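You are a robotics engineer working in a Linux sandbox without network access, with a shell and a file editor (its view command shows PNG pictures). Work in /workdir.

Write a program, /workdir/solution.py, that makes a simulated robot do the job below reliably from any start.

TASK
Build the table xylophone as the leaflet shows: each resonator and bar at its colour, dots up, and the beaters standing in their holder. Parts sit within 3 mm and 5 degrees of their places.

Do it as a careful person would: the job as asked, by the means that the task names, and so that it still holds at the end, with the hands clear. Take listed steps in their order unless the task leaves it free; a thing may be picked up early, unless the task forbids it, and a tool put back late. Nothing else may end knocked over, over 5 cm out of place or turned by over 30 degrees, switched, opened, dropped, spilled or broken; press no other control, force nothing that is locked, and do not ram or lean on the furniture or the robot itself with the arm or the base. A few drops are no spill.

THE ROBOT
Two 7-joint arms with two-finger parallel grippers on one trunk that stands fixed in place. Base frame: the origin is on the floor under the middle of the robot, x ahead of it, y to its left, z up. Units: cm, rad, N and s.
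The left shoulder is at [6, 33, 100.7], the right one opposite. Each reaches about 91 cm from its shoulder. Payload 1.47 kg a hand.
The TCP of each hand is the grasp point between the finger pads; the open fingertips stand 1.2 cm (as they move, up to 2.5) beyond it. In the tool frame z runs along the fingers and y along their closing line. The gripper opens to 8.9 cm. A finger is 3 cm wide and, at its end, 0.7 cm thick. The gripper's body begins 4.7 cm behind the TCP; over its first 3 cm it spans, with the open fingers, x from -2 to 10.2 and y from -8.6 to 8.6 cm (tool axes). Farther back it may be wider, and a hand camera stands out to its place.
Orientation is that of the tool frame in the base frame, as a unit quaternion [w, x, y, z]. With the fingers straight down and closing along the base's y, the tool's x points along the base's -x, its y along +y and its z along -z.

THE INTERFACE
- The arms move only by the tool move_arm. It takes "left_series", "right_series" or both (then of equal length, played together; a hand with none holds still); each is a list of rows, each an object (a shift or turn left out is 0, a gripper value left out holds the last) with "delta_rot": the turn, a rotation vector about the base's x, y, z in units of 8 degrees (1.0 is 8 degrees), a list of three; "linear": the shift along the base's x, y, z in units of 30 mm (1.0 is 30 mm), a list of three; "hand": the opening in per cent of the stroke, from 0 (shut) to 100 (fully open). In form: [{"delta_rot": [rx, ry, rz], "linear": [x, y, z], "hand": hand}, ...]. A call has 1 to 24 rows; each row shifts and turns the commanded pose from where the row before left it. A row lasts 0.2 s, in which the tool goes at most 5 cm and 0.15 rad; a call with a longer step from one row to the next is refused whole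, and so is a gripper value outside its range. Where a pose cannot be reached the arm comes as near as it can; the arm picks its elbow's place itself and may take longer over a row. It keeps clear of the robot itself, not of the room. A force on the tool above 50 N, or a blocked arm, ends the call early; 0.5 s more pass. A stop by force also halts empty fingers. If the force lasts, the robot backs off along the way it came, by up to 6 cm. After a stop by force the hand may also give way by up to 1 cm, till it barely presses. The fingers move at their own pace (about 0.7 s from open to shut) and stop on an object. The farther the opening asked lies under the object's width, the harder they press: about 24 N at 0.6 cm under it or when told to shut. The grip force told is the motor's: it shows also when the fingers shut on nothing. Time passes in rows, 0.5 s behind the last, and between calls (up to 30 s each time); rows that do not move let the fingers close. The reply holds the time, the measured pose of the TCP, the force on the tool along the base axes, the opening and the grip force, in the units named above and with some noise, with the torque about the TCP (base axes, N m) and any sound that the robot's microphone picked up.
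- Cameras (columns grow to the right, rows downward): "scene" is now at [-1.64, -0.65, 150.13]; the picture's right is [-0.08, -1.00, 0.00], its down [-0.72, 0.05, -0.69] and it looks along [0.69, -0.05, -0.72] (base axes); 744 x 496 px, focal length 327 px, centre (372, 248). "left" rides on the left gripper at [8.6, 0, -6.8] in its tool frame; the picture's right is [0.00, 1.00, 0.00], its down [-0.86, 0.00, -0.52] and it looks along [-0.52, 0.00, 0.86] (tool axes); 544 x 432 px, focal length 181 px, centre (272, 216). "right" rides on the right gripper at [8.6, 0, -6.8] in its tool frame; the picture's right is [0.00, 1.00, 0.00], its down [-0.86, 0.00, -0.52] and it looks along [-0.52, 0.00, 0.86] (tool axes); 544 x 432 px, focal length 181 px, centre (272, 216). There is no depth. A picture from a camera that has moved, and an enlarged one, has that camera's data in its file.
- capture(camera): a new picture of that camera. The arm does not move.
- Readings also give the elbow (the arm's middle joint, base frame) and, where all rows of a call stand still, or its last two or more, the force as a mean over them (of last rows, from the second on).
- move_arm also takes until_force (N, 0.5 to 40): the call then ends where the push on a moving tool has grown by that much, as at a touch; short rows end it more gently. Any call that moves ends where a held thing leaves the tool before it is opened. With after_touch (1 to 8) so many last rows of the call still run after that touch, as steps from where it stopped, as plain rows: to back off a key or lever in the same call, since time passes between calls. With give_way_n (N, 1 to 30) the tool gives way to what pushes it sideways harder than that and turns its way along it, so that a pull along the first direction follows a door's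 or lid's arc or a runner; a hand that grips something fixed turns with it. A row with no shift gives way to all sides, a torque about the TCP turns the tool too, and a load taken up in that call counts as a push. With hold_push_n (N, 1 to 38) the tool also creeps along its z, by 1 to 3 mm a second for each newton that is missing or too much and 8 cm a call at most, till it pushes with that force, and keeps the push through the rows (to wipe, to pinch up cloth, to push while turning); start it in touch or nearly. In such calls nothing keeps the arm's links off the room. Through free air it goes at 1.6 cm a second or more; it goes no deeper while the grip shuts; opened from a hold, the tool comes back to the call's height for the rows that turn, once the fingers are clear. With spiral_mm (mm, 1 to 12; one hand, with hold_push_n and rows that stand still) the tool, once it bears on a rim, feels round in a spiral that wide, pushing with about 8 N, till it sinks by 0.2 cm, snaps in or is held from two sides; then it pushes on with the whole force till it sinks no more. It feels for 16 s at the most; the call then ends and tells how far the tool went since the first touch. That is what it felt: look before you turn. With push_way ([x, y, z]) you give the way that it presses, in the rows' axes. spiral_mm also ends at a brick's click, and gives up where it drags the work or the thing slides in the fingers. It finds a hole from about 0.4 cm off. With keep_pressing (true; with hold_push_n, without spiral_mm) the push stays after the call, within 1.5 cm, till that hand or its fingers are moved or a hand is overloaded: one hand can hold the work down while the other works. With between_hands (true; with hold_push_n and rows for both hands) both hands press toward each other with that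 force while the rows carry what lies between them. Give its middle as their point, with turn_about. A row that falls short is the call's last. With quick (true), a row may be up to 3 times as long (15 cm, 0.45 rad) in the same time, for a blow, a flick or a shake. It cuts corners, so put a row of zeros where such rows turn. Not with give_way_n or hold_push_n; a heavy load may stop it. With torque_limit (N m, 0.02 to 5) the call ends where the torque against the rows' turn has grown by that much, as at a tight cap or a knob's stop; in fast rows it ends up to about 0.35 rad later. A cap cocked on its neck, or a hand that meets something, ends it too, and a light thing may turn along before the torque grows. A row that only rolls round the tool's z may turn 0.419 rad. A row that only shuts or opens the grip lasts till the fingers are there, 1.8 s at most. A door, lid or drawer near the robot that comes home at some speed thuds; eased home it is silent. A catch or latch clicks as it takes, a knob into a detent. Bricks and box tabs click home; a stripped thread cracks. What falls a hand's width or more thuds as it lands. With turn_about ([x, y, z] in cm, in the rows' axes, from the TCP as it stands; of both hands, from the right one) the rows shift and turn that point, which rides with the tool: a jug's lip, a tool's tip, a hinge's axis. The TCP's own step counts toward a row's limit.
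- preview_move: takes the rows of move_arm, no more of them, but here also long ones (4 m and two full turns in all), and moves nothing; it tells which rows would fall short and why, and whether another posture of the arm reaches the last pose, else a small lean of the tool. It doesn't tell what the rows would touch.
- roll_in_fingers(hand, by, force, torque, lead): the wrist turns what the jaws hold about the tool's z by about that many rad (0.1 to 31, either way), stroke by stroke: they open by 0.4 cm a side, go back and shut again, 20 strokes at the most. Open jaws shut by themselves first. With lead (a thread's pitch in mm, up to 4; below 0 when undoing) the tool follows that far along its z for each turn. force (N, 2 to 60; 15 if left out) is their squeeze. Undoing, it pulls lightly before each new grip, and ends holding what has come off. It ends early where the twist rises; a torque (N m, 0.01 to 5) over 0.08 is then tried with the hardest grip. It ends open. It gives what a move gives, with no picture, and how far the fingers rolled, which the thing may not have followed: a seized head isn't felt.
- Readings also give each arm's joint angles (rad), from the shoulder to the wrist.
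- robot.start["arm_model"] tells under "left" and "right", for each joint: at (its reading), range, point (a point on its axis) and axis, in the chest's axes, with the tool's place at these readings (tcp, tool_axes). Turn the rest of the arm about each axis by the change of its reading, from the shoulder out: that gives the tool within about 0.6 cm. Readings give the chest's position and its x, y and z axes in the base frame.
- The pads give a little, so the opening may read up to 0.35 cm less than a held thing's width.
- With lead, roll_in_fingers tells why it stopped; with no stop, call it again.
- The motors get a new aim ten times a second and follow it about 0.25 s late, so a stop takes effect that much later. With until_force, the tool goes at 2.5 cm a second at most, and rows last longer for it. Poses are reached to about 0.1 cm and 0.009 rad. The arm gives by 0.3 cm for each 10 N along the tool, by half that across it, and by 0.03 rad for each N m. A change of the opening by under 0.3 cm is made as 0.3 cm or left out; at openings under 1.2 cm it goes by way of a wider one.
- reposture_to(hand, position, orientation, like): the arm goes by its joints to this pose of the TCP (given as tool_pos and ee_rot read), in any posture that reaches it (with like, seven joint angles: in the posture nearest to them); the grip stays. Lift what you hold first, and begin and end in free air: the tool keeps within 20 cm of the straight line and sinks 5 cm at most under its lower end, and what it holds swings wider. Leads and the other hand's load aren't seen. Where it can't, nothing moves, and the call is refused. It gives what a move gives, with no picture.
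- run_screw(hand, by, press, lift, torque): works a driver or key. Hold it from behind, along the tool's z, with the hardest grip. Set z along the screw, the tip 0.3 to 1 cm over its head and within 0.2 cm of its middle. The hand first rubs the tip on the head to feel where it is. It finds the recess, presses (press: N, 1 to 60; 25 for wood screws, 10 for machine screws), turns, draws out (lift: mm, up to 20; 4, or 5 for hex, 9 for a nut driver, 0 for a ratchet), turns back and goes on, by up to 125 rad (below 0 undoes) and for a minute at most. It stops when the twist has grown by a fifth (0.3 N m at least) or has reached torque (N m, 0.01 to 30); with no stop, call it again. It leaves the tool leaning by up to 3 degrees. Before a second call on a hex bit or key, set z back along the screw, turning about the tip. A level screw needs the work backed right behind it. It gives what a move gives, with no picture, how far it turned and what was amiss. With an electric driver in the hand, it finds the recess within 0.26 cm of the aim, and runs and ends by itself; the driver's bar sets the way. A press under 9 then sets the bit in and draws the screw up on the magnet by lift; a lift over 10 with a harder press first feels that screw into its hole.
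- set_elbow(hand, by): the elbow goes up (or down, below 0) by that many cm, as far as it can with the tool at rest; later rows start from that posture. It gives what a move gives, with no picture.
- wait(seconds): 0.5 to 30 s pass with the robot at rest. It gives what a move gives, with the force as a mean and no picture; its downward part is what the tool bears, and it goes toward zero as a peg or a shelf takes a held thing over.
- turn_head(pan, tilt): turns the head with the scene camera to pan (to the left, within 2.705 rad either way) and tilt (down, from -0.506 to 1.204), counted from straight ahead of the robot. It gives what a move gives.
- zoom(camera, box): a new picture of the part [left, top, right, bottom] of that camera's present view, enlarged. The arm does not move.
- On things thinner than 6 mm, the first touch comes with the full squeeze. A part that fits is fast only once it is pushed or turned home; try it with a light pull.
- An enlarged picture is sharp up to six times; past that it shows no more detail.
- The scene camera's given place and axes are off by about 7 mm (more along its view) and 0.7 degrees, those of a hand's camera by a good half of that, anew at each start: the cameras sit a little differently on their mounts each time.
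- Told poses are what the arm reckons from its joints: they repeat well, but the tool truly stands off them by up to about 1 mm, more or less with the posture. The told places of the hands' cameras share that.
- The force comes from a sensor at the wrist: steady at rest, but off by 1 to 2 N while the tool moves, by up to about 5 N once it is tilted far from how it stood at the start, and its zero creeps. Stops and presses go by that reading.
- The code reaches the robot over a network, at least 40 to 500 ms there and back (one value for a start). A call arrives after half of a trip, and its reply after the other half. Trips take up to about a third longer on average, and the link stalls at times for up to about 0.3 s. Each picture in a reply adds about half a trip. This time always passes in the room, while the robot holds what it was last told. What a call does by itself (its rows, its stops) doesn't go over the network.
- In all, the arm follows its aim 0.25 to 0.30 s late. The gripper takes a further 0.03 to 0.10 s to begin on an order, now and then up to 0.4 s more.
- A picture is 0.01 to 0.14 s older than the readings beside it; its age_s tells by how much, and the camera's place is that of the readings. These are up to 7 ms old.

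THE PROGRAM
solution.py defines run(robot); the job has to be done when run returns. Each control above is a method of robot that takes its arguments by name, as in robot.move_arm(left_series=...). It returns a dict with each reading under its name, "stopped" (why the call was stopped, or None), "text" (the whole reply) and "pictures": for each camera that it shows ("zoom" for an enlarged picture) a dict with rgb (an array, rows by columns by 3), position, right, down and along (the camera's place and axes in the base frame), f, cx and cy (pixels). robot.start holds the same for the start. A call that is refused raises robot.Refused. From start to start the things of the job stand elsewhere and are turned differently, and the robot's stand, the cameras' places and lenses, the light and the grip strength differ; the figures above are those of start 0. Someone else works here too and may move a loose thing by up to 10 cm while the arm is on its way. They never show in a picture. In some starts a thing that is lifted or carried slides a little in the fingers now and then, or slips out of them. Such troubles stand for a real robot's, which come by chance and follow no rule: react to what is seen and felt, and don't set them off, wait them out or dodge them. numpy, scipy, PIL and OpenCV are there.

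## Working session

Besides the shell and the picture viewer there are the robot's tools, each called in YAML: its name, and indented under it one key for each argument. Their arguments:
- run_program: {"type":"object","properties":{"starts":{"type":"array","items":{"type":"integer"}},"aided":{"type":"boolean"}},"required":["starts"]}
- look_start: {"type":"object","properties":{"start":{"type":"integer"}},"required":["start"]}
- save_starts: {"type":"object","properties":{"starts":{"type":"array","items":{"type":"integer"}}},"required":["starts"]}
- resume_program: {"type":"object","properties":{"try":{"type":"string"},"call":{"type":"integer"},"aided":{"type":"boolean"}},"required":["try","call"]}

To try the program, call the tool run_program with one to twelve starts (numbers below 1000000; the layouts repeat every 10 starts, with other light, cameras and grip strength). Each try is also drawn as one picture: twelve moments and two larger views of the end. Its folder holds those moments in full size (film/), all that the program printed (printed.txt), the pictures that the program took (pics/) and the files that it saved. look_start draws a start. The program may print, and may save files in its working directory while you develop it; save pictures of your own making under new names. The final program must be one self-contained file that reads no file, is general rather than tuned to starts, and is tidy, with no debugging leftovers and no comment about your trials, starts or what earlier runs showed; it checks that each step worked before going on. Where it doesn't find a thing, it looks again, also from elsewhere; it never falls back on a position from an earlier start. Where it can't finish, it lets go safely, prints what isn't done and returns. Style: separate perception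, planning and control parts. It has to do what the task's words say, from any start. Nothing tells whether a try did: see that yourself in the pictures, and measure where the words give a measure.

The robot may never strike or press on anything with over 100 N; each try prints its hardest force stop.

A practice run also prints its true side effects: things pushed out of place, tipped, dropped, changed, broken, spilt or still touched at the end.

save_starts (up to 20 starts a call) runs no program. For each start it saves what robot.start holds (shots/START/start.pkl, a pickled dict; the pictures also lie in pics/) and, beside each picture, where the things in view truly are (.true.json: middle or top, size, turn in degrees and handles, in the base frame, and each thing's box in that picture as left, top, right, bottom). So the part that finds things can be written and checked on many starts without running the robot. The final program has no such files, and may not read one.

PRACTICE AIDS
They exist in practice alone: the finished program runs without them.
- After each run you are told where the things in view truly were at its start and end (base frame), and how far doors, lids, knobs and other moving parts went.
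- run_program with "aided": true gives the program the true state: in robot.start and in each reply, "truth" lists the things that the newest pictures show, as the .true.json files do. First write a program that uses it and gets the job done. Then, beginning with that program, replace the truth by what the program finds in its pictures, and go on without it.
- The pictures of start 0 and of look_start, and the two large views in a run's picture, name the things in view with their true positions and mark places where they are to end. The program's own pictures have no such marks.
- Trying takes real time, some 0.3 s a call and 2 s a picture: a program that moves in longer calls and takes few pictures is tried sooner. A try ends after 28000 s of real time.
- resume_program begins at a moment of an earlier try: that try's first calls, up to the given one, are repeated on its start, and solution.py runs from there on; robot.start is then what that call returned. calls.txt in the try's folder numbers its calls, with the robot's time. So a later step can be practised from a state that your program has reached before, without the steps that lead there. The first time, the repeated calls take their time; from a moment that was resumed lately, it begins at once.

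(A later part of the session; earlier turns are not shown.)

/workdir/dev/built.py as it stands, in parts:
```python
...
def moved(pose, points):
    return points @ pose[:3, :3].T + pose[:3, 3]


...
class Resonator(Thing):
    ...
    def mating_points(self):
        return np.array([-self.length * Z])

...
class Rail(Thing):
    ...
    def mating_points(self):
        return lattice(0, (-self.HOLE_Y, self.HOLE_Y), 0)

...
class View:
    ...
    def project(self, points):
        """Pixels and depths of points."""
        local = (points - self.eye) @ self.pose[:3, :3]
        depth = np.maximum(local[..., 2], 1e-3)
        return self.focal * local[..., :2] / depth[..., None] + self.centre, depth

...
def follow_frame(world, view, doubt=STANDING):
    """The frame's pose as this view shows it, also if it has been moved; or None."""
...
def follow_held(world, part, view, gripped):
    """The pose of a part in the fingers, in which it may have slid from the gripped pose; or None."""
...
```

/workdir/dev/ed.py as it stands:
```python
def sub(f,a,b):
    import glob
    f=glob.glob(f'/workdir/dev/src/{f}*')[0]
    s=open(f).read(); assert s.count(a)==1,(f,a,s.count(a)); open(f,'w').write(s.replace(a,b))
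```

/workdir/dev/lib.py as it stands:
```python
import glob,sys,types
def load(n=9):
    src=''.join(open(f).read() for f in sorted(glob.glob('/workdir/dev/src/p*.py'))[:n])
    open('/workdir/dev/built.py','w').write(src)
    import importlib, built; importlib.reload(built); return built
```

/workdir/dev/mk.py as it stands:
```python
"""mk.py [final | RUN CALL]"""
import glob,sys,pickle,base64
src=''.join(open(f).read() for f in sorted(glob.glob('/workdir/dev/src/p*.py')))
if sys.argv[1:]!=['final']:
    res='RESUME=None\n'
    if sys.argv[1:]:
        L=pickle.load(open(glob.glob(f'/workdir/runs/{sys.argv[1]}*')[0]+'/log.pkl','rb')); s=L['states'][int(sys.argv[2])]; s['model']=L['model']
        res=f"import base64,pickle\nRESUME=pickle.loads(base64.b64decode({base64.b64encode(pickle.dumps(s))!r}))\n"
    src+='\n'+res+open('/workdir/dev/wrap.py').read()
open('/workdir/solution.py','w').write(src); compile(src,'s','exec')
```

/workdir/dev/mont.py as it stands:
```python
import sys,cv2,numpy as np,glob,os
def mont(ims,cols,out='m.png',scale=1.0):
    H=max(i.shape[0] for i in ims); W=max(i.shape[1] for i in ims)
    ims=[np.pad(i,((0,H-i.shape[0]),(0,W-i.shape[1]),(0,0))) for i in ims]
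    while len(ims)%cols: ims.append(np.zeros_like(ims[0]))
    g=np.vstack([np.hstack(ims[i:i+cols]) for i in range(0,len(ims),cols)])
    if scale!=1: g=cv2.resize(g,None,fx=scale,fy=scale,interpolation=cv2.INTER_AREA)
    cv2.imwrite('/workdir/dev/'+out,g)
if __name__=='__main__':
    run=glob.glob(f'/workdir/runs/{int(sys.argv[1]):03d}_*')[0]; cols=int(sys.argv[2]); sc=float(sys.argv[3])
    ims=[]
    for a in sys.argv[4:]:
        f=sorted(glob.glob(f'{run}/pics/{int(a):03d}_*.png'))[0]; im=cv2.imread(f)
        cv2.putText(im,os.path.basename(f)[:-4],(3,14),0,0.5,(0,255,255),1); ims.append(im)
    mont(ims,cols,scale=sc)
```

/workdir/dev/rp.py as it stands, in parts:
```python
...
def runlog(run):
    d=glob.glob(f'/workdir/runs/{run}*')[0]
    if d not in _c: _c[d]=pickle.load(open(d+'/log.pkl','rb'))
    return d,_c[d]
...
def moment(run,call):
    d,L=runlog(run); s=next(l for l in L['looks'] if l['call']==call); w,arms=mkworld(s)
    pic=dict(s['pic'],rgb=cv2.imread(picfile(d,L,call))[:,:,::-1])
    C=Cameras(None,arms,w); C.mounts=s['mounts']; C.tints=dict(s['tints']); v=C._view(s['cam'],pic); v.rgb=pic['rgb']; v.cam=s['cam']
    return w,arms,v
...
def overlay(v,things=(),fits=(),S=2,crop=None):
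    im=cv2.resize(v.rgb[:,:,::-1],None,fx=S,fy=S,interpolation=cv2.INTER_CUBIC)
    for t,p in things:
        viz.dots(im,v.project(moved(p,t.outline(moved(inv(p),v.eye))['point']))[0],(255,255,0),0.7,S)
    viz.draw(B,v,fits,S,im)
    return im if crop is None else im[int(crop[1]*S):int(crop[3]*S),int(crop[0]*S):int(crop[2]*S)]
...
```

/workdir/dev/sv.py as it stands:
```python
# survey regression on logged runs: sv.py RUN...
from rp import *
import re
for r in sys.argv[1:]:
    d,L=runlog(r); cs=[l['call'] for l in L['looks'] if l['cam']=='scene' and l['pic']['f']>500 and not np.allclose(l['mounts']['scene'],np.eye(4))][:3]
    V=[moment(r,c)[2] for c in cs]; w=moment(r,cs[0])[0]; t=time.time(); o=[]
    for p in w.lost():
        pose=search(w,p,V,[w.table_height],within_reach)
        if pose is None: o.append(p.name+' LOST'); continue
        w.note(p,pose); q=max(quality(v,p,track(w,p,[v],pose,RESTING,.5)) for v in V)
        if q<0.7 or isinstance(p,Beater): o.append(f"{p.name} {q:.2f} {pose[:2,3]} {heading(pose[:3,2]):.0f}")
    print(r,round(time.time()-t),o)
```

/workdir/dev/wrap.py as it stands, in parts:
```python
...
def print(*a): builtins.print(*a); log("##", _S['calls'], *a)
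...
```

View /workdir/dev/m.png

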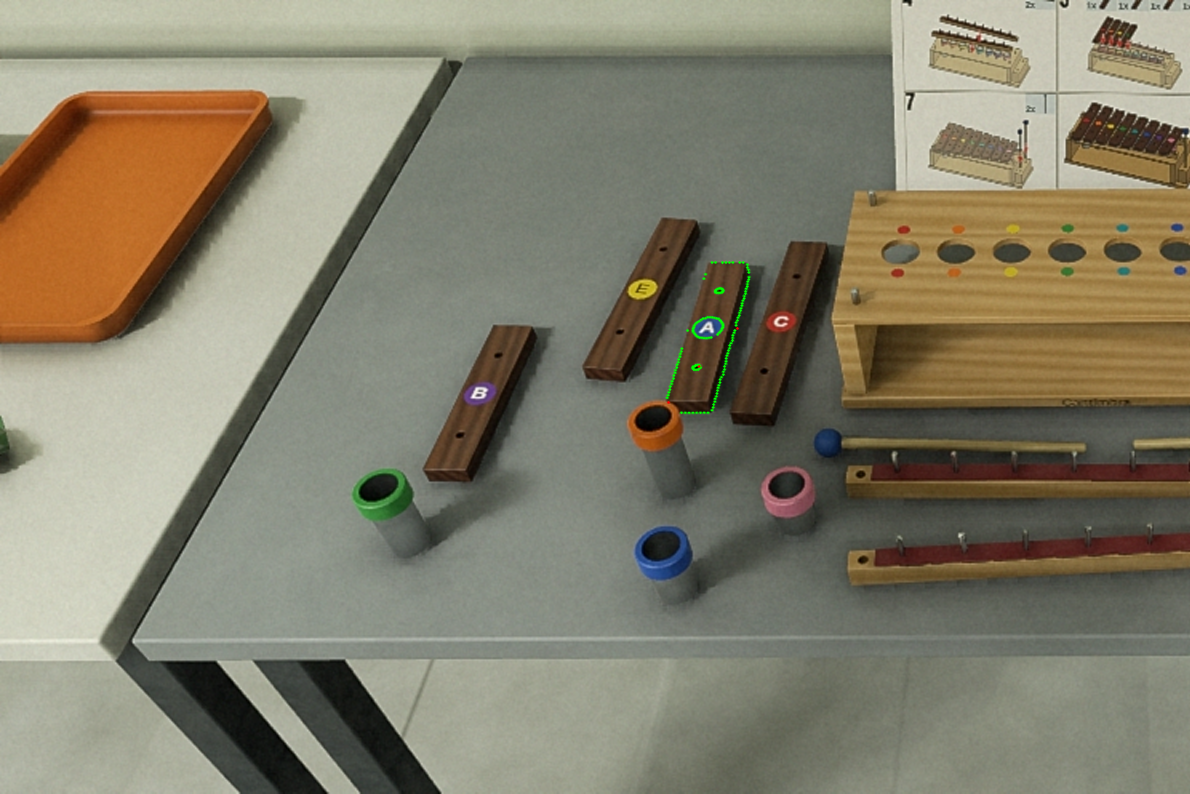

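```bash
cd /workdir/dev; export OMP_NUM_THREADS=1
python3 - <<'E'
from ed import sub
sub('p3','(np.abs(ratios[:, 1] - 1) < 0.35)','(ratios[:, 1] > 0.45)')
E
python3 sv.py 016_start22 016_start25 011; python3 mk.py
```

```text
016_start22 15 ['beater 1 0.83 [ 65.62 -19.96] -88', 'beater 2 0.75 [65.08 19.76] 91']
016_start25 16 ['beater 1 0.85 [65.3  20.82] 90', 'beater 2 0.78 [ 65.76 -20.85] -89']
011 12 ['beater 1 0.84 [68.78 21.44] 81', 'beater 2 0.82 [ 69.56 -18.99] -86']
```

run_program:
  starts: [21,23,24,25,26,27]

```text
start 21: the program ran to its end; ended at 963 s after 577 calls; force stops 0; side effects: none; picture: runs/018_start21/film.png
truly, at the start (base frame, cm): xylophone frame middle [82.3, 0.8, 79.4], turned -92.0 degrees; pin rail middle [54.9, 1.2, 76.0], turned -88.0 degrees; pin rail middle [59.8, -0.3, 76.0], turned -93.0 degrees; red resonator middle [59.0, -32.1, 78.1], turned 69.0 degrees; red dot bar middle [74.0, 26.6, 74.7], turned -91.0 degrees; orange resonator middle [55.2, 31.7, 77.6], turned 94.0 degrees; orange dot bar middle [74.2, -38.2, 74.7], turned -98.0 degrees; yellow resonator middle [53.7, -44.4, 77.2], turned 98.0 degrees; yellow dot bar middle [75.9, 38.4, 74.7], turned -96.0 degrees; green resonator middle [58.3, 46.2, 77.1], turned 126.0 degrees; green dot bar middle [79.3, -25.8, 74.7], turned -94.0 degrees; teal resonator middle [65.1, -26.9, 76.7], turned 73.0 degrees; teal dot bar middle [76.3, -49.0, 74.7], turned -63.0 degrees; blue resonator middle [62.1, 33.8, 76.4], turned 55.0 degrees; blue dot bar middle [76.1, 32.0, 74.7], turned -90.0 degrees; purple resonator middle [57.0, -38.6, 76.2], turned 109.0 degrees
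truly, at the end (base frame, cm): xylophone frame middle [82.3, 0.8, 79.4], turned -92.0 degrees; pin rail middle [87.1, 2.4, 85.4], turned -96.0 degrees; pin rail middle [77.6, 2.9, 85.4], turned -90.0 degrees; red resonator middle [83.0, 17.3, 80.7], turned 86.0 degrees; red dot bar middle [83.0, 17.4, 86.2], turned -93.0 degrees; orange resonator middle [82.8, 13.1, 81.2], turned 96.0 degrees; orange dot bar middle [82.8, 13.2, 86.2], turned -93.0 degrees; yellow resonator middle [82.5, 9.0, 81.6], turned 140.0 degrees; yellow dot bar middle [82.6, 8.9, 86.2], turned -93.0 degrees; green dot bar middle [82.4, 4.9, 86.2], turned -93.0 degrees; teal resonator middle [82.2, 0.6, 82.1], turned 94.0 degrees; teal dot bar middle [82.2, 0.7, 86.2], turned -93.0 degrees; blue dot bar middle [82.1, -3.6, 86.2], turned -93.0 degrees; purple resonator middle [81.9, -7.8, 82.6], turned 144.0 degrees; purple dot bar middle [81.8, -7.7, 86.2], turned -93.0 degrees; pink resonator middle [81.6, -12.0, 82.8], turned 102.0 degrees
The xylophone is built.

start 23: the program ran to its end; ended at 2309 s after 1575 calls; force stops 0; side effects: none; picture: runs/018_start23/film.png
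truly, at the start (base frame, cm): xylophone frame middle [78.9, -0.9, 79.4], turned -85.0 degrees; pin rail middle [56.2, 0.0, 76.0], turned -89.0 degrees; pin rail middle [60.4, -0.1, 76.0], turned -88.0 degrees; red resonator middle [57.8, -32.7, 78.1], turned 76.0 degrees; red dot bar middle [73.1, 26.6, 74.7], turned -94.0 degrees; orange resonator middle [67.0, 33.3, 77.6], turned 94.0 degrees; orange dot bar middle [77.5, -38.9, 74.7], turned -91.0 degrees; yellow resonator middle [60.1, -48.3, 77.2], turned 114.0 degrees; yellow dot bar middle [72.7, 38.3, 74.7], turned -90.0 degrees; green resonator middle [53.2, 36.8, 77.1], turned 102.0 degrees; green dot bar middle [75.0, -26.4, 74.7], turned -86.0 degrees; teal resonator middle [61.2, -26.3, 76.7], turned 101.0 degrees; teal dot bar middle [75.9, -45.0, 74.7], turned -96.0 degrees; blue resonator middle [57.7, 42.7, 76.4], turned 73.0 degrees; blue dot bar middle [83.5, 33.0, 74.7], turned -89.0 degrees; purple resonator middle [61.8, -39.7, 76.2], turned 61.0 degrees
truly, at the end (base frame, cm): xylophone frame middle [78.9, -0.9, 79.4], turned -85.0 degrees; pin rail middle [74.0, 0.6, 85.4], turned -82.0 degrees; pin rail middle [83.5, 1.4, 85.4], turned -88.0 degrees; red dot bar middle [77.5, 15.7, 86.2], turned -85.0 degrees; orange dot bar middle [77.9, 11.5, 86.2], turned -85.0 degrees; yellow dot bar middle [78.2, 7.3, 86.2], turned -85.0 degrees; green dot bar middle [78.6, 3.1, 86.2], turned -85.0 degrees; teal dot bar middle [78.9, -1.0, 86.2], turned -85.0 degrees; blue resonator middle [79.2, -5.2, 82.4], turned 35.0 degrees; blue dot bar middle [79.3, -5.2, 86.2], turned -85.0 degrees; purple resonator middle [79.7, -9.4, 82.6], turned 101.0 degrees; purple dot bar middle [79.6, -9.4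, 86.2], turned -85.0 degrees; pink resonator middle [80.0, -13.7, 82.8], turned 72.0 degrees; pink dot bar middle [80.1, -13.5, 86.2], turned -85.0 degrees; xylophone beater middle [76.9, -20.6, 85.5], turned -165.0 degrees; xylophone beater middle [84.2, -19.8, 85.5], turned 3.0 degrees
Trying again: the left arm didn't get through: stopped in row 4 (left hand): the held thing left the tool; the commanded pose is now the measured one.
Trying again: the left arm didn't get through: stopped in row 3 (left hand): the held thing left the tool; the commanded pose is now the measured one.
Trying again: the right arm didn't get through: stopped in row 8 (right hand): the held thing left the tool; the commanded pose is now the measured one.
Trying again: the beater 2 doesn't go in.
Trying again: the beater 2 doesn't go in.
Trying again: the beater 2 doesn't go in.
Trying again: the beater 2 doesn't go in.
Trying again: the beater 2 doesn't go in.
Trying again: the beater 2 doesn't go in.
Trying again: the beater 2 doesn't go in.
Trying again: the beater 1 doesn't go in.
The xylophone is built.

start 24: the program ran to its end; ended at 1196 s after 805 calls; force stops 0; side effects: none; picture: runs/018_start24/film.png
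truly, at the start (base frame, cm): xylophone frame middle [83.5, 0.1, 79.4], turned -91.0 degrees; pin rail middle [54.2, -10.5, 76.0], turned -89.0 degrees; pin rail middle [60.0, 0.9, 76.0], turned -87.0 degrees; red resonator middle [57.8, -32.8, 78.1], turned 89.0 degrees; red dot bar middle [75.1, 25.9, 74.7], turned -92.0 degrees; orange resonator middle [52.7, 26.6, 77.6], turned 96.0 degrees; orange dot bar middle [73.1, -39.0, 74.7], turned -87.0 degrees; yellow resonator middle [53.3, -45.1, 77.2], turned 85.0 degrees; yellow dot bar middle [79.2, 39.0, 74.7], turned -90.0 degrees; green resonator middle [53.0, 40.9, 77.1], turned 95.0 degrees; green dot bar middle [73.2, -26.6, 74.7], turned -93.0 degrees; teal resonator middle [59.6, -22.0, 76.7], turned 102.0 degrees; teal dot bar middle [70.7, -47.4, 74.7], turned -75.0 degrees; blue resonator middle [60.4, 33.9, 76.4], turned 74.0 degrees; blue dot bar middle [73.1, 31.4, 74.7], turned -92.0 degrees; purple resonator middle [58.7, -42.3, 76.2], turned 83.0 degrees
truly, at the end (base frame, cm): xylophone frame middle [83.5, 0.1, 79.4], turned -91.0 degrees; pin rail middle [88.2, 1.9, 85.4], turned -94.0 degrees; pin rail middle [78.7, 2.1, 85.4], turned -88.0 degrees; red resonator middle [83.7, 16.6, 80.7], turned -49.0 degrees; red dot bar middle [83.7, 16.9, 87.3], turned -90.0 degrees; orange dot bar middle [83.6, 12.5, 86.2], turned -91.0 degrees; yellow dot bar middle [83.5, 8.2, 86.2], turned -91.0 degrees; green dot bar middle [83.4, 4.2, 86.2], turned -91.0 degrees; teal resonator middle [83.5, 0.0, 82.1], turned 109.0 degrees; teal dot bar middle [83.3, 0.0, 86.2], turned -91.0 degrees; blue dot bar middle [83.2, -4.2, 86.2], turned -91.0 degrees; purple dot bar middle [83.1, -8.4, 86.2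], turned -91.0 degrees; pink resonator middle [83.2, -12.8, 82.8], turned 79.0 degrees; pink dot bar middle [83.1, -12.6, 86.2], turned -91.0 degrees; xylophone beater middle [79.7, -19.0, 85.5], turned -143.0 degrees; xylophone beater middle [86.9, -19.4, 85.5], turned -22.0 degrees
Trying again: the left arm didn't get through: stopped in row 4 (left hand): the held thing left the tool; the commanded pose is now the measured one.
Trying again: the beater 2 doesn't go in.
Trying again: the beater 1 doesn't go in.
The xylophone is built.

start 25: the program ran to its end; ended at 264 s after 138 calls; force stops 0; side effects: none; picture: runs/018_start25/film.png
truly, at the start (base frame, cm): xylophone frame middle [77.4, -0.8, 79.4], turned -90.0 degrees; pin rail middle [55.1, -0.6, 76.0], turned -87.0 degrees; pin rail middle [61.6, 0.5, 76.0], turned -90.0 degrees; red resonator middle [53.2, -28.5, 78.1], turned 100.0 degrees; red dot bar middle [78.0, 26.2, 74.7], turned -94.0 degrees; orange resonator middle [62.2, 31.5, 77.6], turned 84.0 degrees; orange dot bar middle [77.4, -37.2, 74.7], turned -91.0 degrees; yellow resonator middle [58.5, -48.9, 77.2], turned 89.0 degrees; yellow dot bar middle [82.0, 38.3, 74.7], turned -97.0 degrees; green resonator middle [57.1, 49.1, 77.1], turned 63.0 degrees; green dot bar middle [74.4, -25.9, 74.7], turned -88.0 degrees; teal resonator middle [63.0, -32.6, 76.7], turned 114.0 degrees; teal dot bar middle [73.4, -47.0, 74.7], turned -102.0 degrees; blue resonator middle [53.0, 29.5, 76.4], turned 85.0 degrees; blue dot bar middle [77.4, 32.0, 74.7], turned -90.0 degrees; purple resonator middle [56.0, -38.2, 76.2], turned 90.0 degrees
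truly, at the end (base frame, cm): xylophone frame middle [77.4, -0.8, 79.4], turned -90.0 degrees; pin rail middle [55.1, -0.6, 76.0], turned -87.0 degrees; pin rail middle [61.6, 0.5, 76.0], turned -90.0 degrees; red resonator middle [62.4, -28.1, 75.6], turned -123.0 degrees; red dot bar middle [78.0, 26.2, 74.7], turned -94.0 degrees; orange resonator middle [77.3, 11.6, 81.2], turned 79.0 degrees; orange dot bar middle [77.4, -37.2, 74.7], turned -91.0 degrees; yellow resonator middle [77.2, 7.4, 81.6], turned 140.0 degrees; yellow dot bar middle [82.0, 38.3, 74.7], turned -97.0 degrees; green resonator middle [77.3, 3.0, 81.7], turned 25.0 degrees; green dot bar middle [74.6, -26.0, 74.7], turned -87.0 degrees; teal resonator middle [64.7, -35.2, 75.6], turned 26.0 degrees; teal dot bar middle [73.4, -47.0, 74.7], turned -102.0 degrees; blue resonator middle [53.0, 29.5, 76.4], turned 85.0 degrees; blue dot bar middle [77.4, 32.0, 74.7], turned -90.0 degrees; purple resonator middle [56.0, -38.2, 76.2], turned 90.0 degrees
Trying again: the left arm didn't get through: stopped in row 9 (left hand): the held thing left the tool; the commanded pose is now the measured one.
Stopped: no way was found for the red resonator.
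Not in place: red resonator, teal resonator, blue resonator, purple resonator, pink resonator, pin rail 1, pin rail 2, red bar, orange bar, yellow bar, green bar, teal bar, blue bar, purple bar, pink bar, beater 1, beater 2

start 26: the program ran to its end; ended at 1129 s after 695 calls; force stops 0; side effects: none; picture: runs/018_start26/film.png
truly, at the start (base frame, cm): xylophone frame middle [78.8, -0.6, 79.4], turned -88.0 degrees; pin rail middle [56.4, 2.7, 76.0], turned -89.0 degrees; pin rail middle [61.3, -0.1, 76.0], turned -91.0 degrees; red resonator middle [56.9, -31.1, 78.1], turned 91.0 degrees; red dot bar middle [75.8, 27.1, 74.7], turned -88.0 degrees; orange resonator middle [60.2, 31.4, 77.6], turned 93.0 degrees; orange dot bar middle [76.6, -38.6, 74.7], turned -90.0 degrees; yellow resonator middle [71.1, -53.0, 77.2], turned 75.0 degrees; yellow dot bar middle [75.8, 38.1, 74.7], turned -82.0 degrees; green resonator middle [58.8, 44.5, 77.1], turned 100.0 degrees; green dot bar middle [78.0, -26.4, 74.7], turned -93.0 degrees; teal resonator middle [56.2, -20.4, 76.7], turned 108.0 degrees; teal dot bar middle [77.8, -44.7, 74.7], turned -84.0 degrees; blue resonator middle [61.3, 39.1, 76.4], turned 85.0 degrees; blue dot bar middle [75.0, 32.1, 74.7], turned -90.0 degrees; purple resonator middle [65.1, -45.1, 76.2], turned 78.0 degrees
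truly, at the end (base frame, cm): xylophone frame middle [78.8, -0.6, 79.4], turned -88.0 degrees; pin rail middle [74.0, 1.2, 85.4], turned -85.0 degrees; pin rail middle [83.5, 1.4, 85.4], turned -91.0 degrees; red resonator middle [78.3, 15.9, 80.7], turned 125.0 degrees; red dot bar middle [78.3, 16.0, 86.2], turned -88.0 degrees; orange resonator middle [78.5, 11.7, 81.2], turned 69.0 degrees; orange dot bar middle [78.4, 11.8, 86.2], turned -88.0 degrees; yellow dot bar middle [78.5, 7.6, 86.2], turned -89.0 degrees; green dot bar middle [78.6, 3.5, 86.2], turned -88.0 degrees; teal dot bar middle [78.8, -0.7, 86.2], turned -88.0 degrees; blue dot bar middle [78.9, -4.9, 86.2], turned -88.0 degrees; purple resonator middle [79.0, -9.2, 82.6], turned 124.0 degrees; purple dot bar middle [79.0, -9.1, 86.2], turned -88.0 degrees; pink resonator middle [79.2, -13.5, 82.8], turned 81.0 degrees; pink dot bar middle [79.1, -13.3, 86.2], turned -89.0 degrees; xylophone beater middle [75.5, -19.7, 85.5], turned -155.0 degrees
Trying again: the left arm didn't get through: stopped in row 3 (left hand): the held thing left the tool; the commanded pose is now the measured one.
Trying again: the right arm didn't get through: stopped in row 3 (right hand): the held thing left the tool; the commanded pose is now the measured one.
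Trying again: the left arm didn't get through: stopped in row 6 (left hand): the held thing left the tool; the commanded pose is now the measured one.
Trying again: the right arm didn't get through: stopped in row 4 (right hand): the held thing left the tool; the commanded pose is now the measured one.
Trying again: the beater 2 doesn't go in.
The xylophone is built.

start 27: the program ran to its end; ended at 762 s after 465 calls; force stops 0; side effects: none; picture: runs/018_start27/film.png
truly, at the start (base frame, cm): xylophone frame middle [78.7, 1.0, 79.4], turned -90.0 degrees; pin rail middle [52.2, -3.0, 76.0], turned -89.0 degrees; pin rail middle [58.3, -0.3, 76.0], turned -94.0 degrees; red resonator middle [58.2, -32.8, 78.1], turned 84.0 degrees; red dot bar middle [74.6, 26.3, 74.7], turned -92.0 degrees; orange resonator middle [55.6, 33.0, 77.6], turned 81.0 degrees; orange dot bar middle [77.3, -38.5, 74.7], turned -96.0 degrees; yellow resonator middle [54.7, -44.7, 77.2], turned 96.0 degrees; yellow dot bar middle [71.6, 38.4, 74.7], turned -99.0 degrees; green resonator middle [57.0, 45.4, 77.1], turned 65.0 degrees; green dot bar middle [73.2, -25.8, 74.7], turned -87.0 degrees; teal resonator middle [60.6, -25.0, 76.7], turned 83.0 degrees; teal dot bar middle [74.3, -49.0, 74.7], turned -82.0 degrees; blue resonator middle [58.1, 39.0, 76.4], turned 115.0 degrees; blue dot bar middle [75.0, 32.1, 74.7], turned -90.0 degrees; purple resonator middle [64.1, -39.4, 76.2], turned 87.0 degrees
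truly, at the end (base frame, cm): xylophone frame middle [78.7, 1.0, 79.4], turned -90.0 degrees; pin rail middle [83.4, 2.8, 85.4], turned -93.0 degrees; pin rail middle [73.9, 2.8, 85.4], turned -87.0 degrees; red dot bar middle [78.8, 17.5, 86.2], turned -90.0 degrees; orange dot bar middle [78.7, 13.4, 86.2], turned -90.0 degrees; yellow dot bar middle [78.7, 9.1, 86.2], turned -90.0 degrees; green resonator middle [78.7, 4.8, 81.7], turned 18.0 degrees; green dot bar middle [78.8, 5.0, 86.2], turned -90.0 degrees; teal resonator middle [78.7, 0.7, 82.1], turned 109.0 degrees; teal dot bar middle [78.7, 0.8, 86.2], turned -90.0 degrees; blue resonator middle [78.7, -3.6, 82.4], turned 70.0 degrees; blue dot bar middle [78.6, -3.4, 86.2], turned -90.0 degrees; purple dot bar middle [78.6, -7.6, 86.2], turned -90.0 degrees; pink resonator middle [78.6, -11.9, 82.8], turned 115.0 degrees; pink dot bar middle [78.5, -11.8, 86.2], turned -90.0 degrees; xylophone beater middle [65.4, 10.6, 74.7], turned -15.0 degrees
Trying again: things aren't where they were.
Stopped: no way was found for the beater 1.
Not in place: beater 1
```

```bash
cd /workdir/dev; export OMP_NUM_THREADS=1; cat > sm.py <<'E'
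# compact summary of runs: per transfer, number of touches and slides
import sys,glob,re
for r in sys.argv[1:]:
  for d in sorted(glob.glob(f'/workdir/runs/{r}*')):
    print('---',d.split('/')[-1]); cur=None; out=[]
    for l in open(d+'/out.txt'):
        if l.startswith('=='):
            p=l.split(); name=l[l.index(p[2])+len(p[2]):].split(' c')[0].strip().replace(' resonator','R').replace(' bar','B').replace('pin rail ','rail').replace('beater ','bt').replace(' left','<').replace(' right','>')
            cur=[f"{p[1]}:{name}{'S' if 'STAGE' in l else ''}",0,[]]; out.append(cur)
        elif cur is None: continue
        elif 'force on the tool' in l and not cur[0].split(':')[1].startswith('bt') or 'force on the tool' in l and float(l.split('[')[1].split(']')[0].split()[2])>84: cur[1]+=1
        elif 'SLID' in l: cur[2].append('slid'+re.sub(' +',' ',l.split('SLID')[1].strip()))
        elif 'left the tool' in l and not l.startswith('##'): cur[2].append('SLIP@'+l.split()[0]+' z'+l.split('[')[1].split(']')[0].split()[2])
        elif 'REFUSED' in l: cur[2].append('REF')
        elif l.startswith('##') and 'left the tool' not in l and 'Not in' not in l: cur[2].append(l[3:70].strip().replace('Trying again: ',''))
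    print(' | '.join(f"{c[0]}{' x%d'%c[1] if c[1] else ''}{' '+' '.join(c[2][:4]) if c[2] else ''}" for c in out if c[1] or c[2] or 'S' in c[0][-1]))
E
python3 sm.py 018
```

```text
--- 018_start21
27:redR< slid[-0.02 0.02 -0.2 0. -0.01 0. ] | 68:yellowR> REF | 308:orangeB>S x1 | 433:bt1<S | 453:bt1> x1 slid[-0. 0.14 -0.15 -0.17 -0.21 -0. ] | 487:bt2>S | 506:bt2> x5 slid[ 0.03 0.11 -0.2 -0.09 -0.89 -0. ] 576 The xylophone is built.
--- 018_start23
27:redR< SLIP@38 z94.95 | 66:orangeR< SLIP@76 z84.93 | 173:blueR< REF | 218:pinkR> slid[ 0.01 0.01 0.22 -0.01 -0.01 -0. ] | 263:rail2> slid[ 0.28 0.12 -0.55 -0.08 -3.96 -0.05] | 374:tealB> SLIP@385 z92.63 | 477:bt2> x12 slid[-0. -0.05 -0.21 0.1 -0.32 0. ] slid[ 0.03 -0. -0.23 0.26 -1.35 0. ] slid[ 0.01 -0.05 -0.26 0.05 -0.81 0. ] 598 the beater 2 doesn't go in. | 605:bt2> x12 slid[-0. -0.05 -0.21 0.2 -0.45 0. ] slid[ 0. -0.04 -0.24 0.09 -0.53 0. ] slid[ 0. 0.03 -0.2 0. -0.45 -0. ] 723 the beater 2 doesn't go in. | 730:bt2> x12 slid[-0.07 -0.02 -0.36 0.05 0.98 -0. ] slid[ 0.03 -0.01 -0.26 0.09 -1.18 0. ] slid[ 0. 0.06 -0.2 0.03 -0.26 0. ] 848 the beater 2 doesn't go in. | 855:bt2> x12 slid[ 0. -0.01 -0.24 -0.01 -0.45 -0. ] slid[ 0.01 0.03 -0.22 0.06 -0.44 0. ] slid[-0. -0.01 -0.23 -0.09 -0.23 -0. ] slid[-0.04 -0.07 0.25 -0.07 0.99 0. ] | 992:bt2> x12 slid[-0.05 -0.03 -0.31 0.07 0.91 -0. ] slid[-0.01 0. -0.33 0.12 -0.22 0. ] 1113 the beater 2 doesn't go in. | 1120:bt2> x12 slid[-0.08 -0.03 -0.4 0.17 1.14 -0. ] slid[ 0. 0.07 -0.33 0. -0.8 -0. ] 1237 the beater 2 doesn't go in. | 1244:bt2> x12 slid[-0.03 -0.14 -0.15 0.3 0.17 -0. ] slid[-0.08 -0.02 -0.31 0.17 0.68 -0. ] slid[ 0.01 0.02 -0.25 -0.01 -0.87 -0. ] 1363 the beater 2 doesn't go in. | 1370:bt2> x1 | 1404:bt1<S | 1423:bt1> x12 slid[ 0.01 -0.17 -0.14 0.19 -0.58 0. ] slid[ 0.01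 -0.06 -0.23 -0.04 -0.69 -0. ] slid[ 0.01 0.13 -0.16 -0.11 -0.46 -0. ] 1542 the beater 1 doesn't go in. | 1549:bt1> slid[ 0.04 -0.14 -0.28 0.22 -1.41 0. ] 1574 The xylophone is built.
--- 018_start24
27:redR< SLIP@37 z94.86 | 44:orangeR< slid[-0.01 0.02 -0.27 0. -0.02 0. ] | 106:redR>S x1 | 124:redR< slid[ 0.03 0.01 -0.31 0.01 -0.01 0. ] | 166:blueR< slid[ 0.02 0.01 -0.27 -0.01 -0.27 -0. ] | 341:orangeB>S x1 | 439:pinkB> slid[ 0.01 0.03 -0.33 0. 0.51 -0. ] | 458:bt2> x12 slid[ 0. 0. -0.21 0.16 -0.42 0. ] slid[-0.01 -0.02 -0.21 0.11 -0.1 0. ] slid[ 0.01 -0.07 -0.19 0.09 -0.68 0. ] 578 the beater 2 doesn't go in. | 585:bt2> x2 slid[ 0.01 -0.02 -0.22 0.15 -0.7 0. ] | 616:bt1< x12 slid[-0.08 -0.02 -0.32 0.09 1.07 -0. ] 737 the beater 1 doesn't go in. | 744:bt1<S | 762:bt1> x2 805 The xylophone is built.
--- 018_start25
27:redR< SLIP@38 z94.79 | 112:bt2>S 138 Stopped: no way was found for the red resonator.
--- 018_start26
27:redR< x2 slid[-0.03 0.01 -0.27 0. -0.01 0. ] | 58:orangeR< SLIP@69 z95.28 | 76:orangeR< slid[-0.02 0.04 -0.31 0.01 0.01 0. ] | 116:greenR< slid[-0.13 0.03 -0.17 0.01 0. 0. ] | 221:rail1< slid[-0.12 0.03 -0.16 0.05 -0.63 -0.35] | 282:orangeB> SLIP@293 z79.24 | 402:purpleB< SLIP@414 z92.63 | 421:purpleB< slid[-0.01 0.01 0. -0. -2.29 -0.04] | 445:pinkB> SLIP@457 z88.27 | 488:bt2> x12 slid[-0.07 -0.04 -0.38 0.14 0.89 -0. ] slid[ 0.02 -0.03 -0.21 0.14 -1.17 0. ] 608 the beater 2 doesn't go in. | 615:bt2> x1 | 647:bt1<S | 667:bt1> slid[ 0.01 -0.08 -0.19 0.15 -0.75 0. ] 695 The xylophone is built.
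--- 018_start27
46:orangeR< 50 things aren't where they were. | 166:purpleR> slid[ 0.23 0.04 0.13 0. -0.01 -0. ] | 269:orangeB> slid[ 0.11 0.01 -0.56 0.02 3.93 0.21] | 417:bt2> x2 slid[ 0. 0. 0.3 0.1 0.24 -0. ] 465 Stopped: no way was found for the beater 1.
```

```bash
cd /workdir/dev; export OMP_NUM_THREADS=1; awk '/^== 488/,/^ 545/' ../runs/018_start26/out.txt | tail -n +15 | cut -c1-125 | grep -v "look right"
```

```text
 500 t846 move r n3 [ 65.77 -16.82  78.99] az90.5 p42.0 r-0.1 w0.8 F[-0.1, 0.1, -0.8]   
 501 t852 move r n24 [ 78.9  -19.06 103.2 ] az1.5 p38.9 r6.6 w0.8 F[0.1, -0.3, -0.8]   
 502 t854 move r n7 [ 80.57 -19.37  96.09] az0.9 p46.2 r-0.7 w0.8 F[0.1, -0.3, -0.5]   
       follow_held beater 2 [-0.01  0.07  0.09 -0.03  0.19 -0.  ] s1.00 n86
       follow_frame frame [-0.02 -0.16  0.15 -0.55  0.41 -0.44] s0.77 n346
 504 t855 move r n3 [ 80.87 -21.62  97.47] az0.6 p45.5 r-1.0 w0.8 F[-0.1, -0.2, -0.6]   
       follow_held beater 2 [ 0.02  0.06  0.09 -0.13 -0.36  0.01] s1.00 n101
       follow_frame frame [-0.01 -0.04  0.16 -0.61  0.36 -0.06] s0.77 n313
 506 t857 move r n3 [ 80.77 -19.72  95.47] az0.3 p45.0 r-1.1 w0.8 F[0.3, -0.1, -0.4]   
 507 t858 move r n2 [ 80.77 -19.5   95.47] az0.5 p45.0 r-1.0 w0.8 F[0.0, -0.2, -0.3]   
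 508 t859 move r n2 [ 80.68 -19.59  95.45] az0.3 p45.0 r-1.1 w0.8 F[-0.1, -0.2, -0.4]   
 509 t861 move r n24 [ 80.76 -19.51  94.8 ] az0.5 p45.0 r-1.0 w0.8 F[0.1, -0.1, 0.4] G stopped in row 8 (right hand): the for
       follow_held beater 2 [ 0.01  0.09  0.1  -0.46 -0.09  0.01] s1.00 n77
 511 t863 move r n2 [ 80.73 -19.58  95.83] az0.5 p45.0 r-1.0 w0.8 F[0.0, 0.0, -0.3]   
       follow_held beater 2 [ 0.06  0.03 -0.38 -0.12 -0.89  0.02] s0.98 n84
       SLID [-0.07 -0.04 -0.38  0.14  0.89 -0.  ]
       follow_frame frame [-0.05  0.02  0.2  -0.51  0.42  0.14] s0.75 n330
 513 t864 move r n3 [ 80.82 -21.75  97.61] az1.3 p44.6 r-0.1 w0.8 F[0.0, 0.0, -0.5]   
       follow_held beater 2 [ 0.02 -0.   -0.03  0.1  -0.06 -0.  ] s0.98 n98
       follow_frame frame [ 0.04 -0.01  0.18 -0.63  0.35 -0.14] s0.76 n324
 515 t866 move r n3 [ 80.84 -19.77  95.72] az1.3 p44.6 r-0.1 w0.8 F[0.1, -0.1, -0.4]   
 516 t867 move r n2 [ 80.96 -19.81  95.67] az1.3 p44.6 r-0.1 w0.8 F[0.1, -0.2, -0.3]   
 517 t868 move r n2 [ 80.96 -19.72  95.68] az1.3 p44.6 r-0.1 w0.8 F[0.1, 0.0, -0.3]   
 518 t870 move r n24 [ 80.94 -19.67  94.79] az1.4 p45.2 r-0.1 w0.8 F[0.2, 0.0, 0.1] G stopped in row 9 (right hand): the forc
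       follow_held beater 2 [-0.    0.02 -0.06 -0.05  0.23 -0.  ] s0.97 n75
 520 t872 move r n2 [ 80.91 -19.74  96.03] az1.3 p44.6 r-0.1 w0.8 F[0.0, 0.0, -0.3]   
       follow_held beater 2 [-0.    0.03 -0.07 -0.14  0.39 -0.  ] s0.98 n85
       follow_frame frame [ 0.04  0.08  0.14 -0.5   0.28  0.01] s0.75 n330
 522 t874 move r n3 [ 80.89 -21.65  97.64] az0.9 p44.6 r-0.2 w0.8 F[0.0, -0.1, -0.4]   
       follow_held beater 2 [ 0.   -0.01 -0.06 -0.06  0.28 -0.  ] s0.98 n97
       follow_frame frame [-0.01 -0.05  0.16 -0.64  0.33 -0.04] s0.79 n326
 524 t875 move r n3 [ 80.86 -19.61  95.67] az0.5 p44.4 r-0.1 w0.8 F[0.1, -0.2, -0.3]   
 525 t876 move r n2 [ 80.99 -19.5   95.65] az0.5 p44.4 r-0.1 w0.8 F[-0.1, -0.1, -0.3]   
 526 t879 move r n24 [ 81.02 -19.51  94.82] az0.5 p44.8 r-0.1 w0.8 F[0.3, 0.0, 0.4] G stopped in row 8 (right hand): the forc
       follow_held beater 2 [ 0.01  0.01 -0.08 -0.04  0.02 -0.  ] s0.96 n75
 528 t880 move r n2 [ 80.97 -19.47  95.94] az0.5 p44.3 r-0.1 w0.8 F[0.3, 0.0, -0.3]   
       follow_held beater 2 [-0.01  0.01 -0.07 -0.07  0.47 -0.  ] s0.97 n85
       follow_frame frame [ 0.04  0.11  0.11 -0.45  0.18  0.14] s0.75 n324
 530 t882 move r n3 [ 80.99 -21.5   97.55] az0.5 p44.8 r-0.1 w0.8 F[0.3, 0.1, -0.3]   
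       follow_held beater 2 [-0.    0.01 -0.07  0.01  0.49 -0.  ] s0.98 n97
       follow_frame frame [-0.03 -0.11  0.15 -0.62  0.32 -0.15] s0.74 n301
 532 t883 move r n3 [ 80.94 -19.69  95.74] az0.5 p44.8 r-0.1 w0.8 F[0.3, 0.0, -0.2]   
 533 t884 move r n2 [ 81.14 -19.8   95.67] az0.5 p44.8 r-0.1 w0.8 F[0.2, -0.1, -0.3]   
 534 t887 move r n24 [ 81.22 -19.77  94.78] az0.5 p44.9 r-0.1 w0.77 F[0.4, 0.2, 0.7] G stopped in row 9 (right hand): the for
       follow_held beater 2 [ 0.   -0.01 -0.06 -0.02  0.1  -0.  ] s0.95 n75
 536 t888 move r n2 [ 81.08 -19.77  95.95] az0.5 p44.8 r-0.1 w0.77 F[0.4, 0.2, -0.4]   
       follow_held beater 2 [-0.02  0.01 -0.09 -0.06  0.81 -0.01] s0.97 n85
       follow_frame frame [-0.05  0.    0.17 -0.55  0.35  0.11] s0.77 n322
 538 t890 move r n3 [ 80.87 -21.7   97.7 ] az0.5 p45.3 r-0.1 w0.77 F[0.2, 0.1, -0.3]   
       follow_held beater 2 [-0.01  0.03 -0.12  0.02  0.77 -0.01] s0.99 n100
       follow_frame frame [ 0.01 -0.03  0.13 -0.69  0.43 -0.1 ] s0.75 n296
 540 t892 move r n3 [ 80.75 -19.83  95.7 ] az-0.0 p45.3 r-0.6 w0.77 F[0.3, -0.1, -0.3]   
 541 t893 move r n2 [ 80.82 -19.72  95.72] az-0.0 p45.3 r-0.6 w0.77 F[0.4, 0.0, -0.4]   
 542 t895 move r n24 [ 80.84 -19.74  94.8 ] az0.1 p45.3 r-0.5 w0.77 F[0.6, -0.3, 0.6] G stopped in row 9 (right hand): the fo
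       follow_held beater 2 [ 0.01 -0.01 -0.1   0.01 -0.02  0.  ] s0.97 n76
 544 t897 move r n2 [ 80.82 -19.76  95.91] az-0.1 p45.3 r-0.6 w0.77 F[0.3, 0.0, -0.3]   
```

```bash
cd /workdir/dev; export OMP_NUM_THREADS=1; python3 - <<'E'
from rp import *
ims=[]
for r,c in (('018_start26',505),('018_start26',514),('018_start26',519),('018_start23',494),('018_start23',499),('018_start24',475)):
    d,L=runlog(r); c=min((l['call'] for l in L['looks']),key=lambda k:abs(k-c))
    w,a,v=moment(r,c); p=next(b for b in w.beaters if b.holder in a.values())
    fp=follow_frame(w,v); hp=follow_held(w,p,v,p.pose)
    px=v.project(moved(hp,p.mating_points()))[0][0].astype(int)
    ims.append(overlay(v,[(w.frame,fp),(p,hp)],S=6,crop=(px[0]-25,px[1]-40,px[0]+55,px[1]+40)))
mont(ims,3)
E
```

```text
(no output)
```

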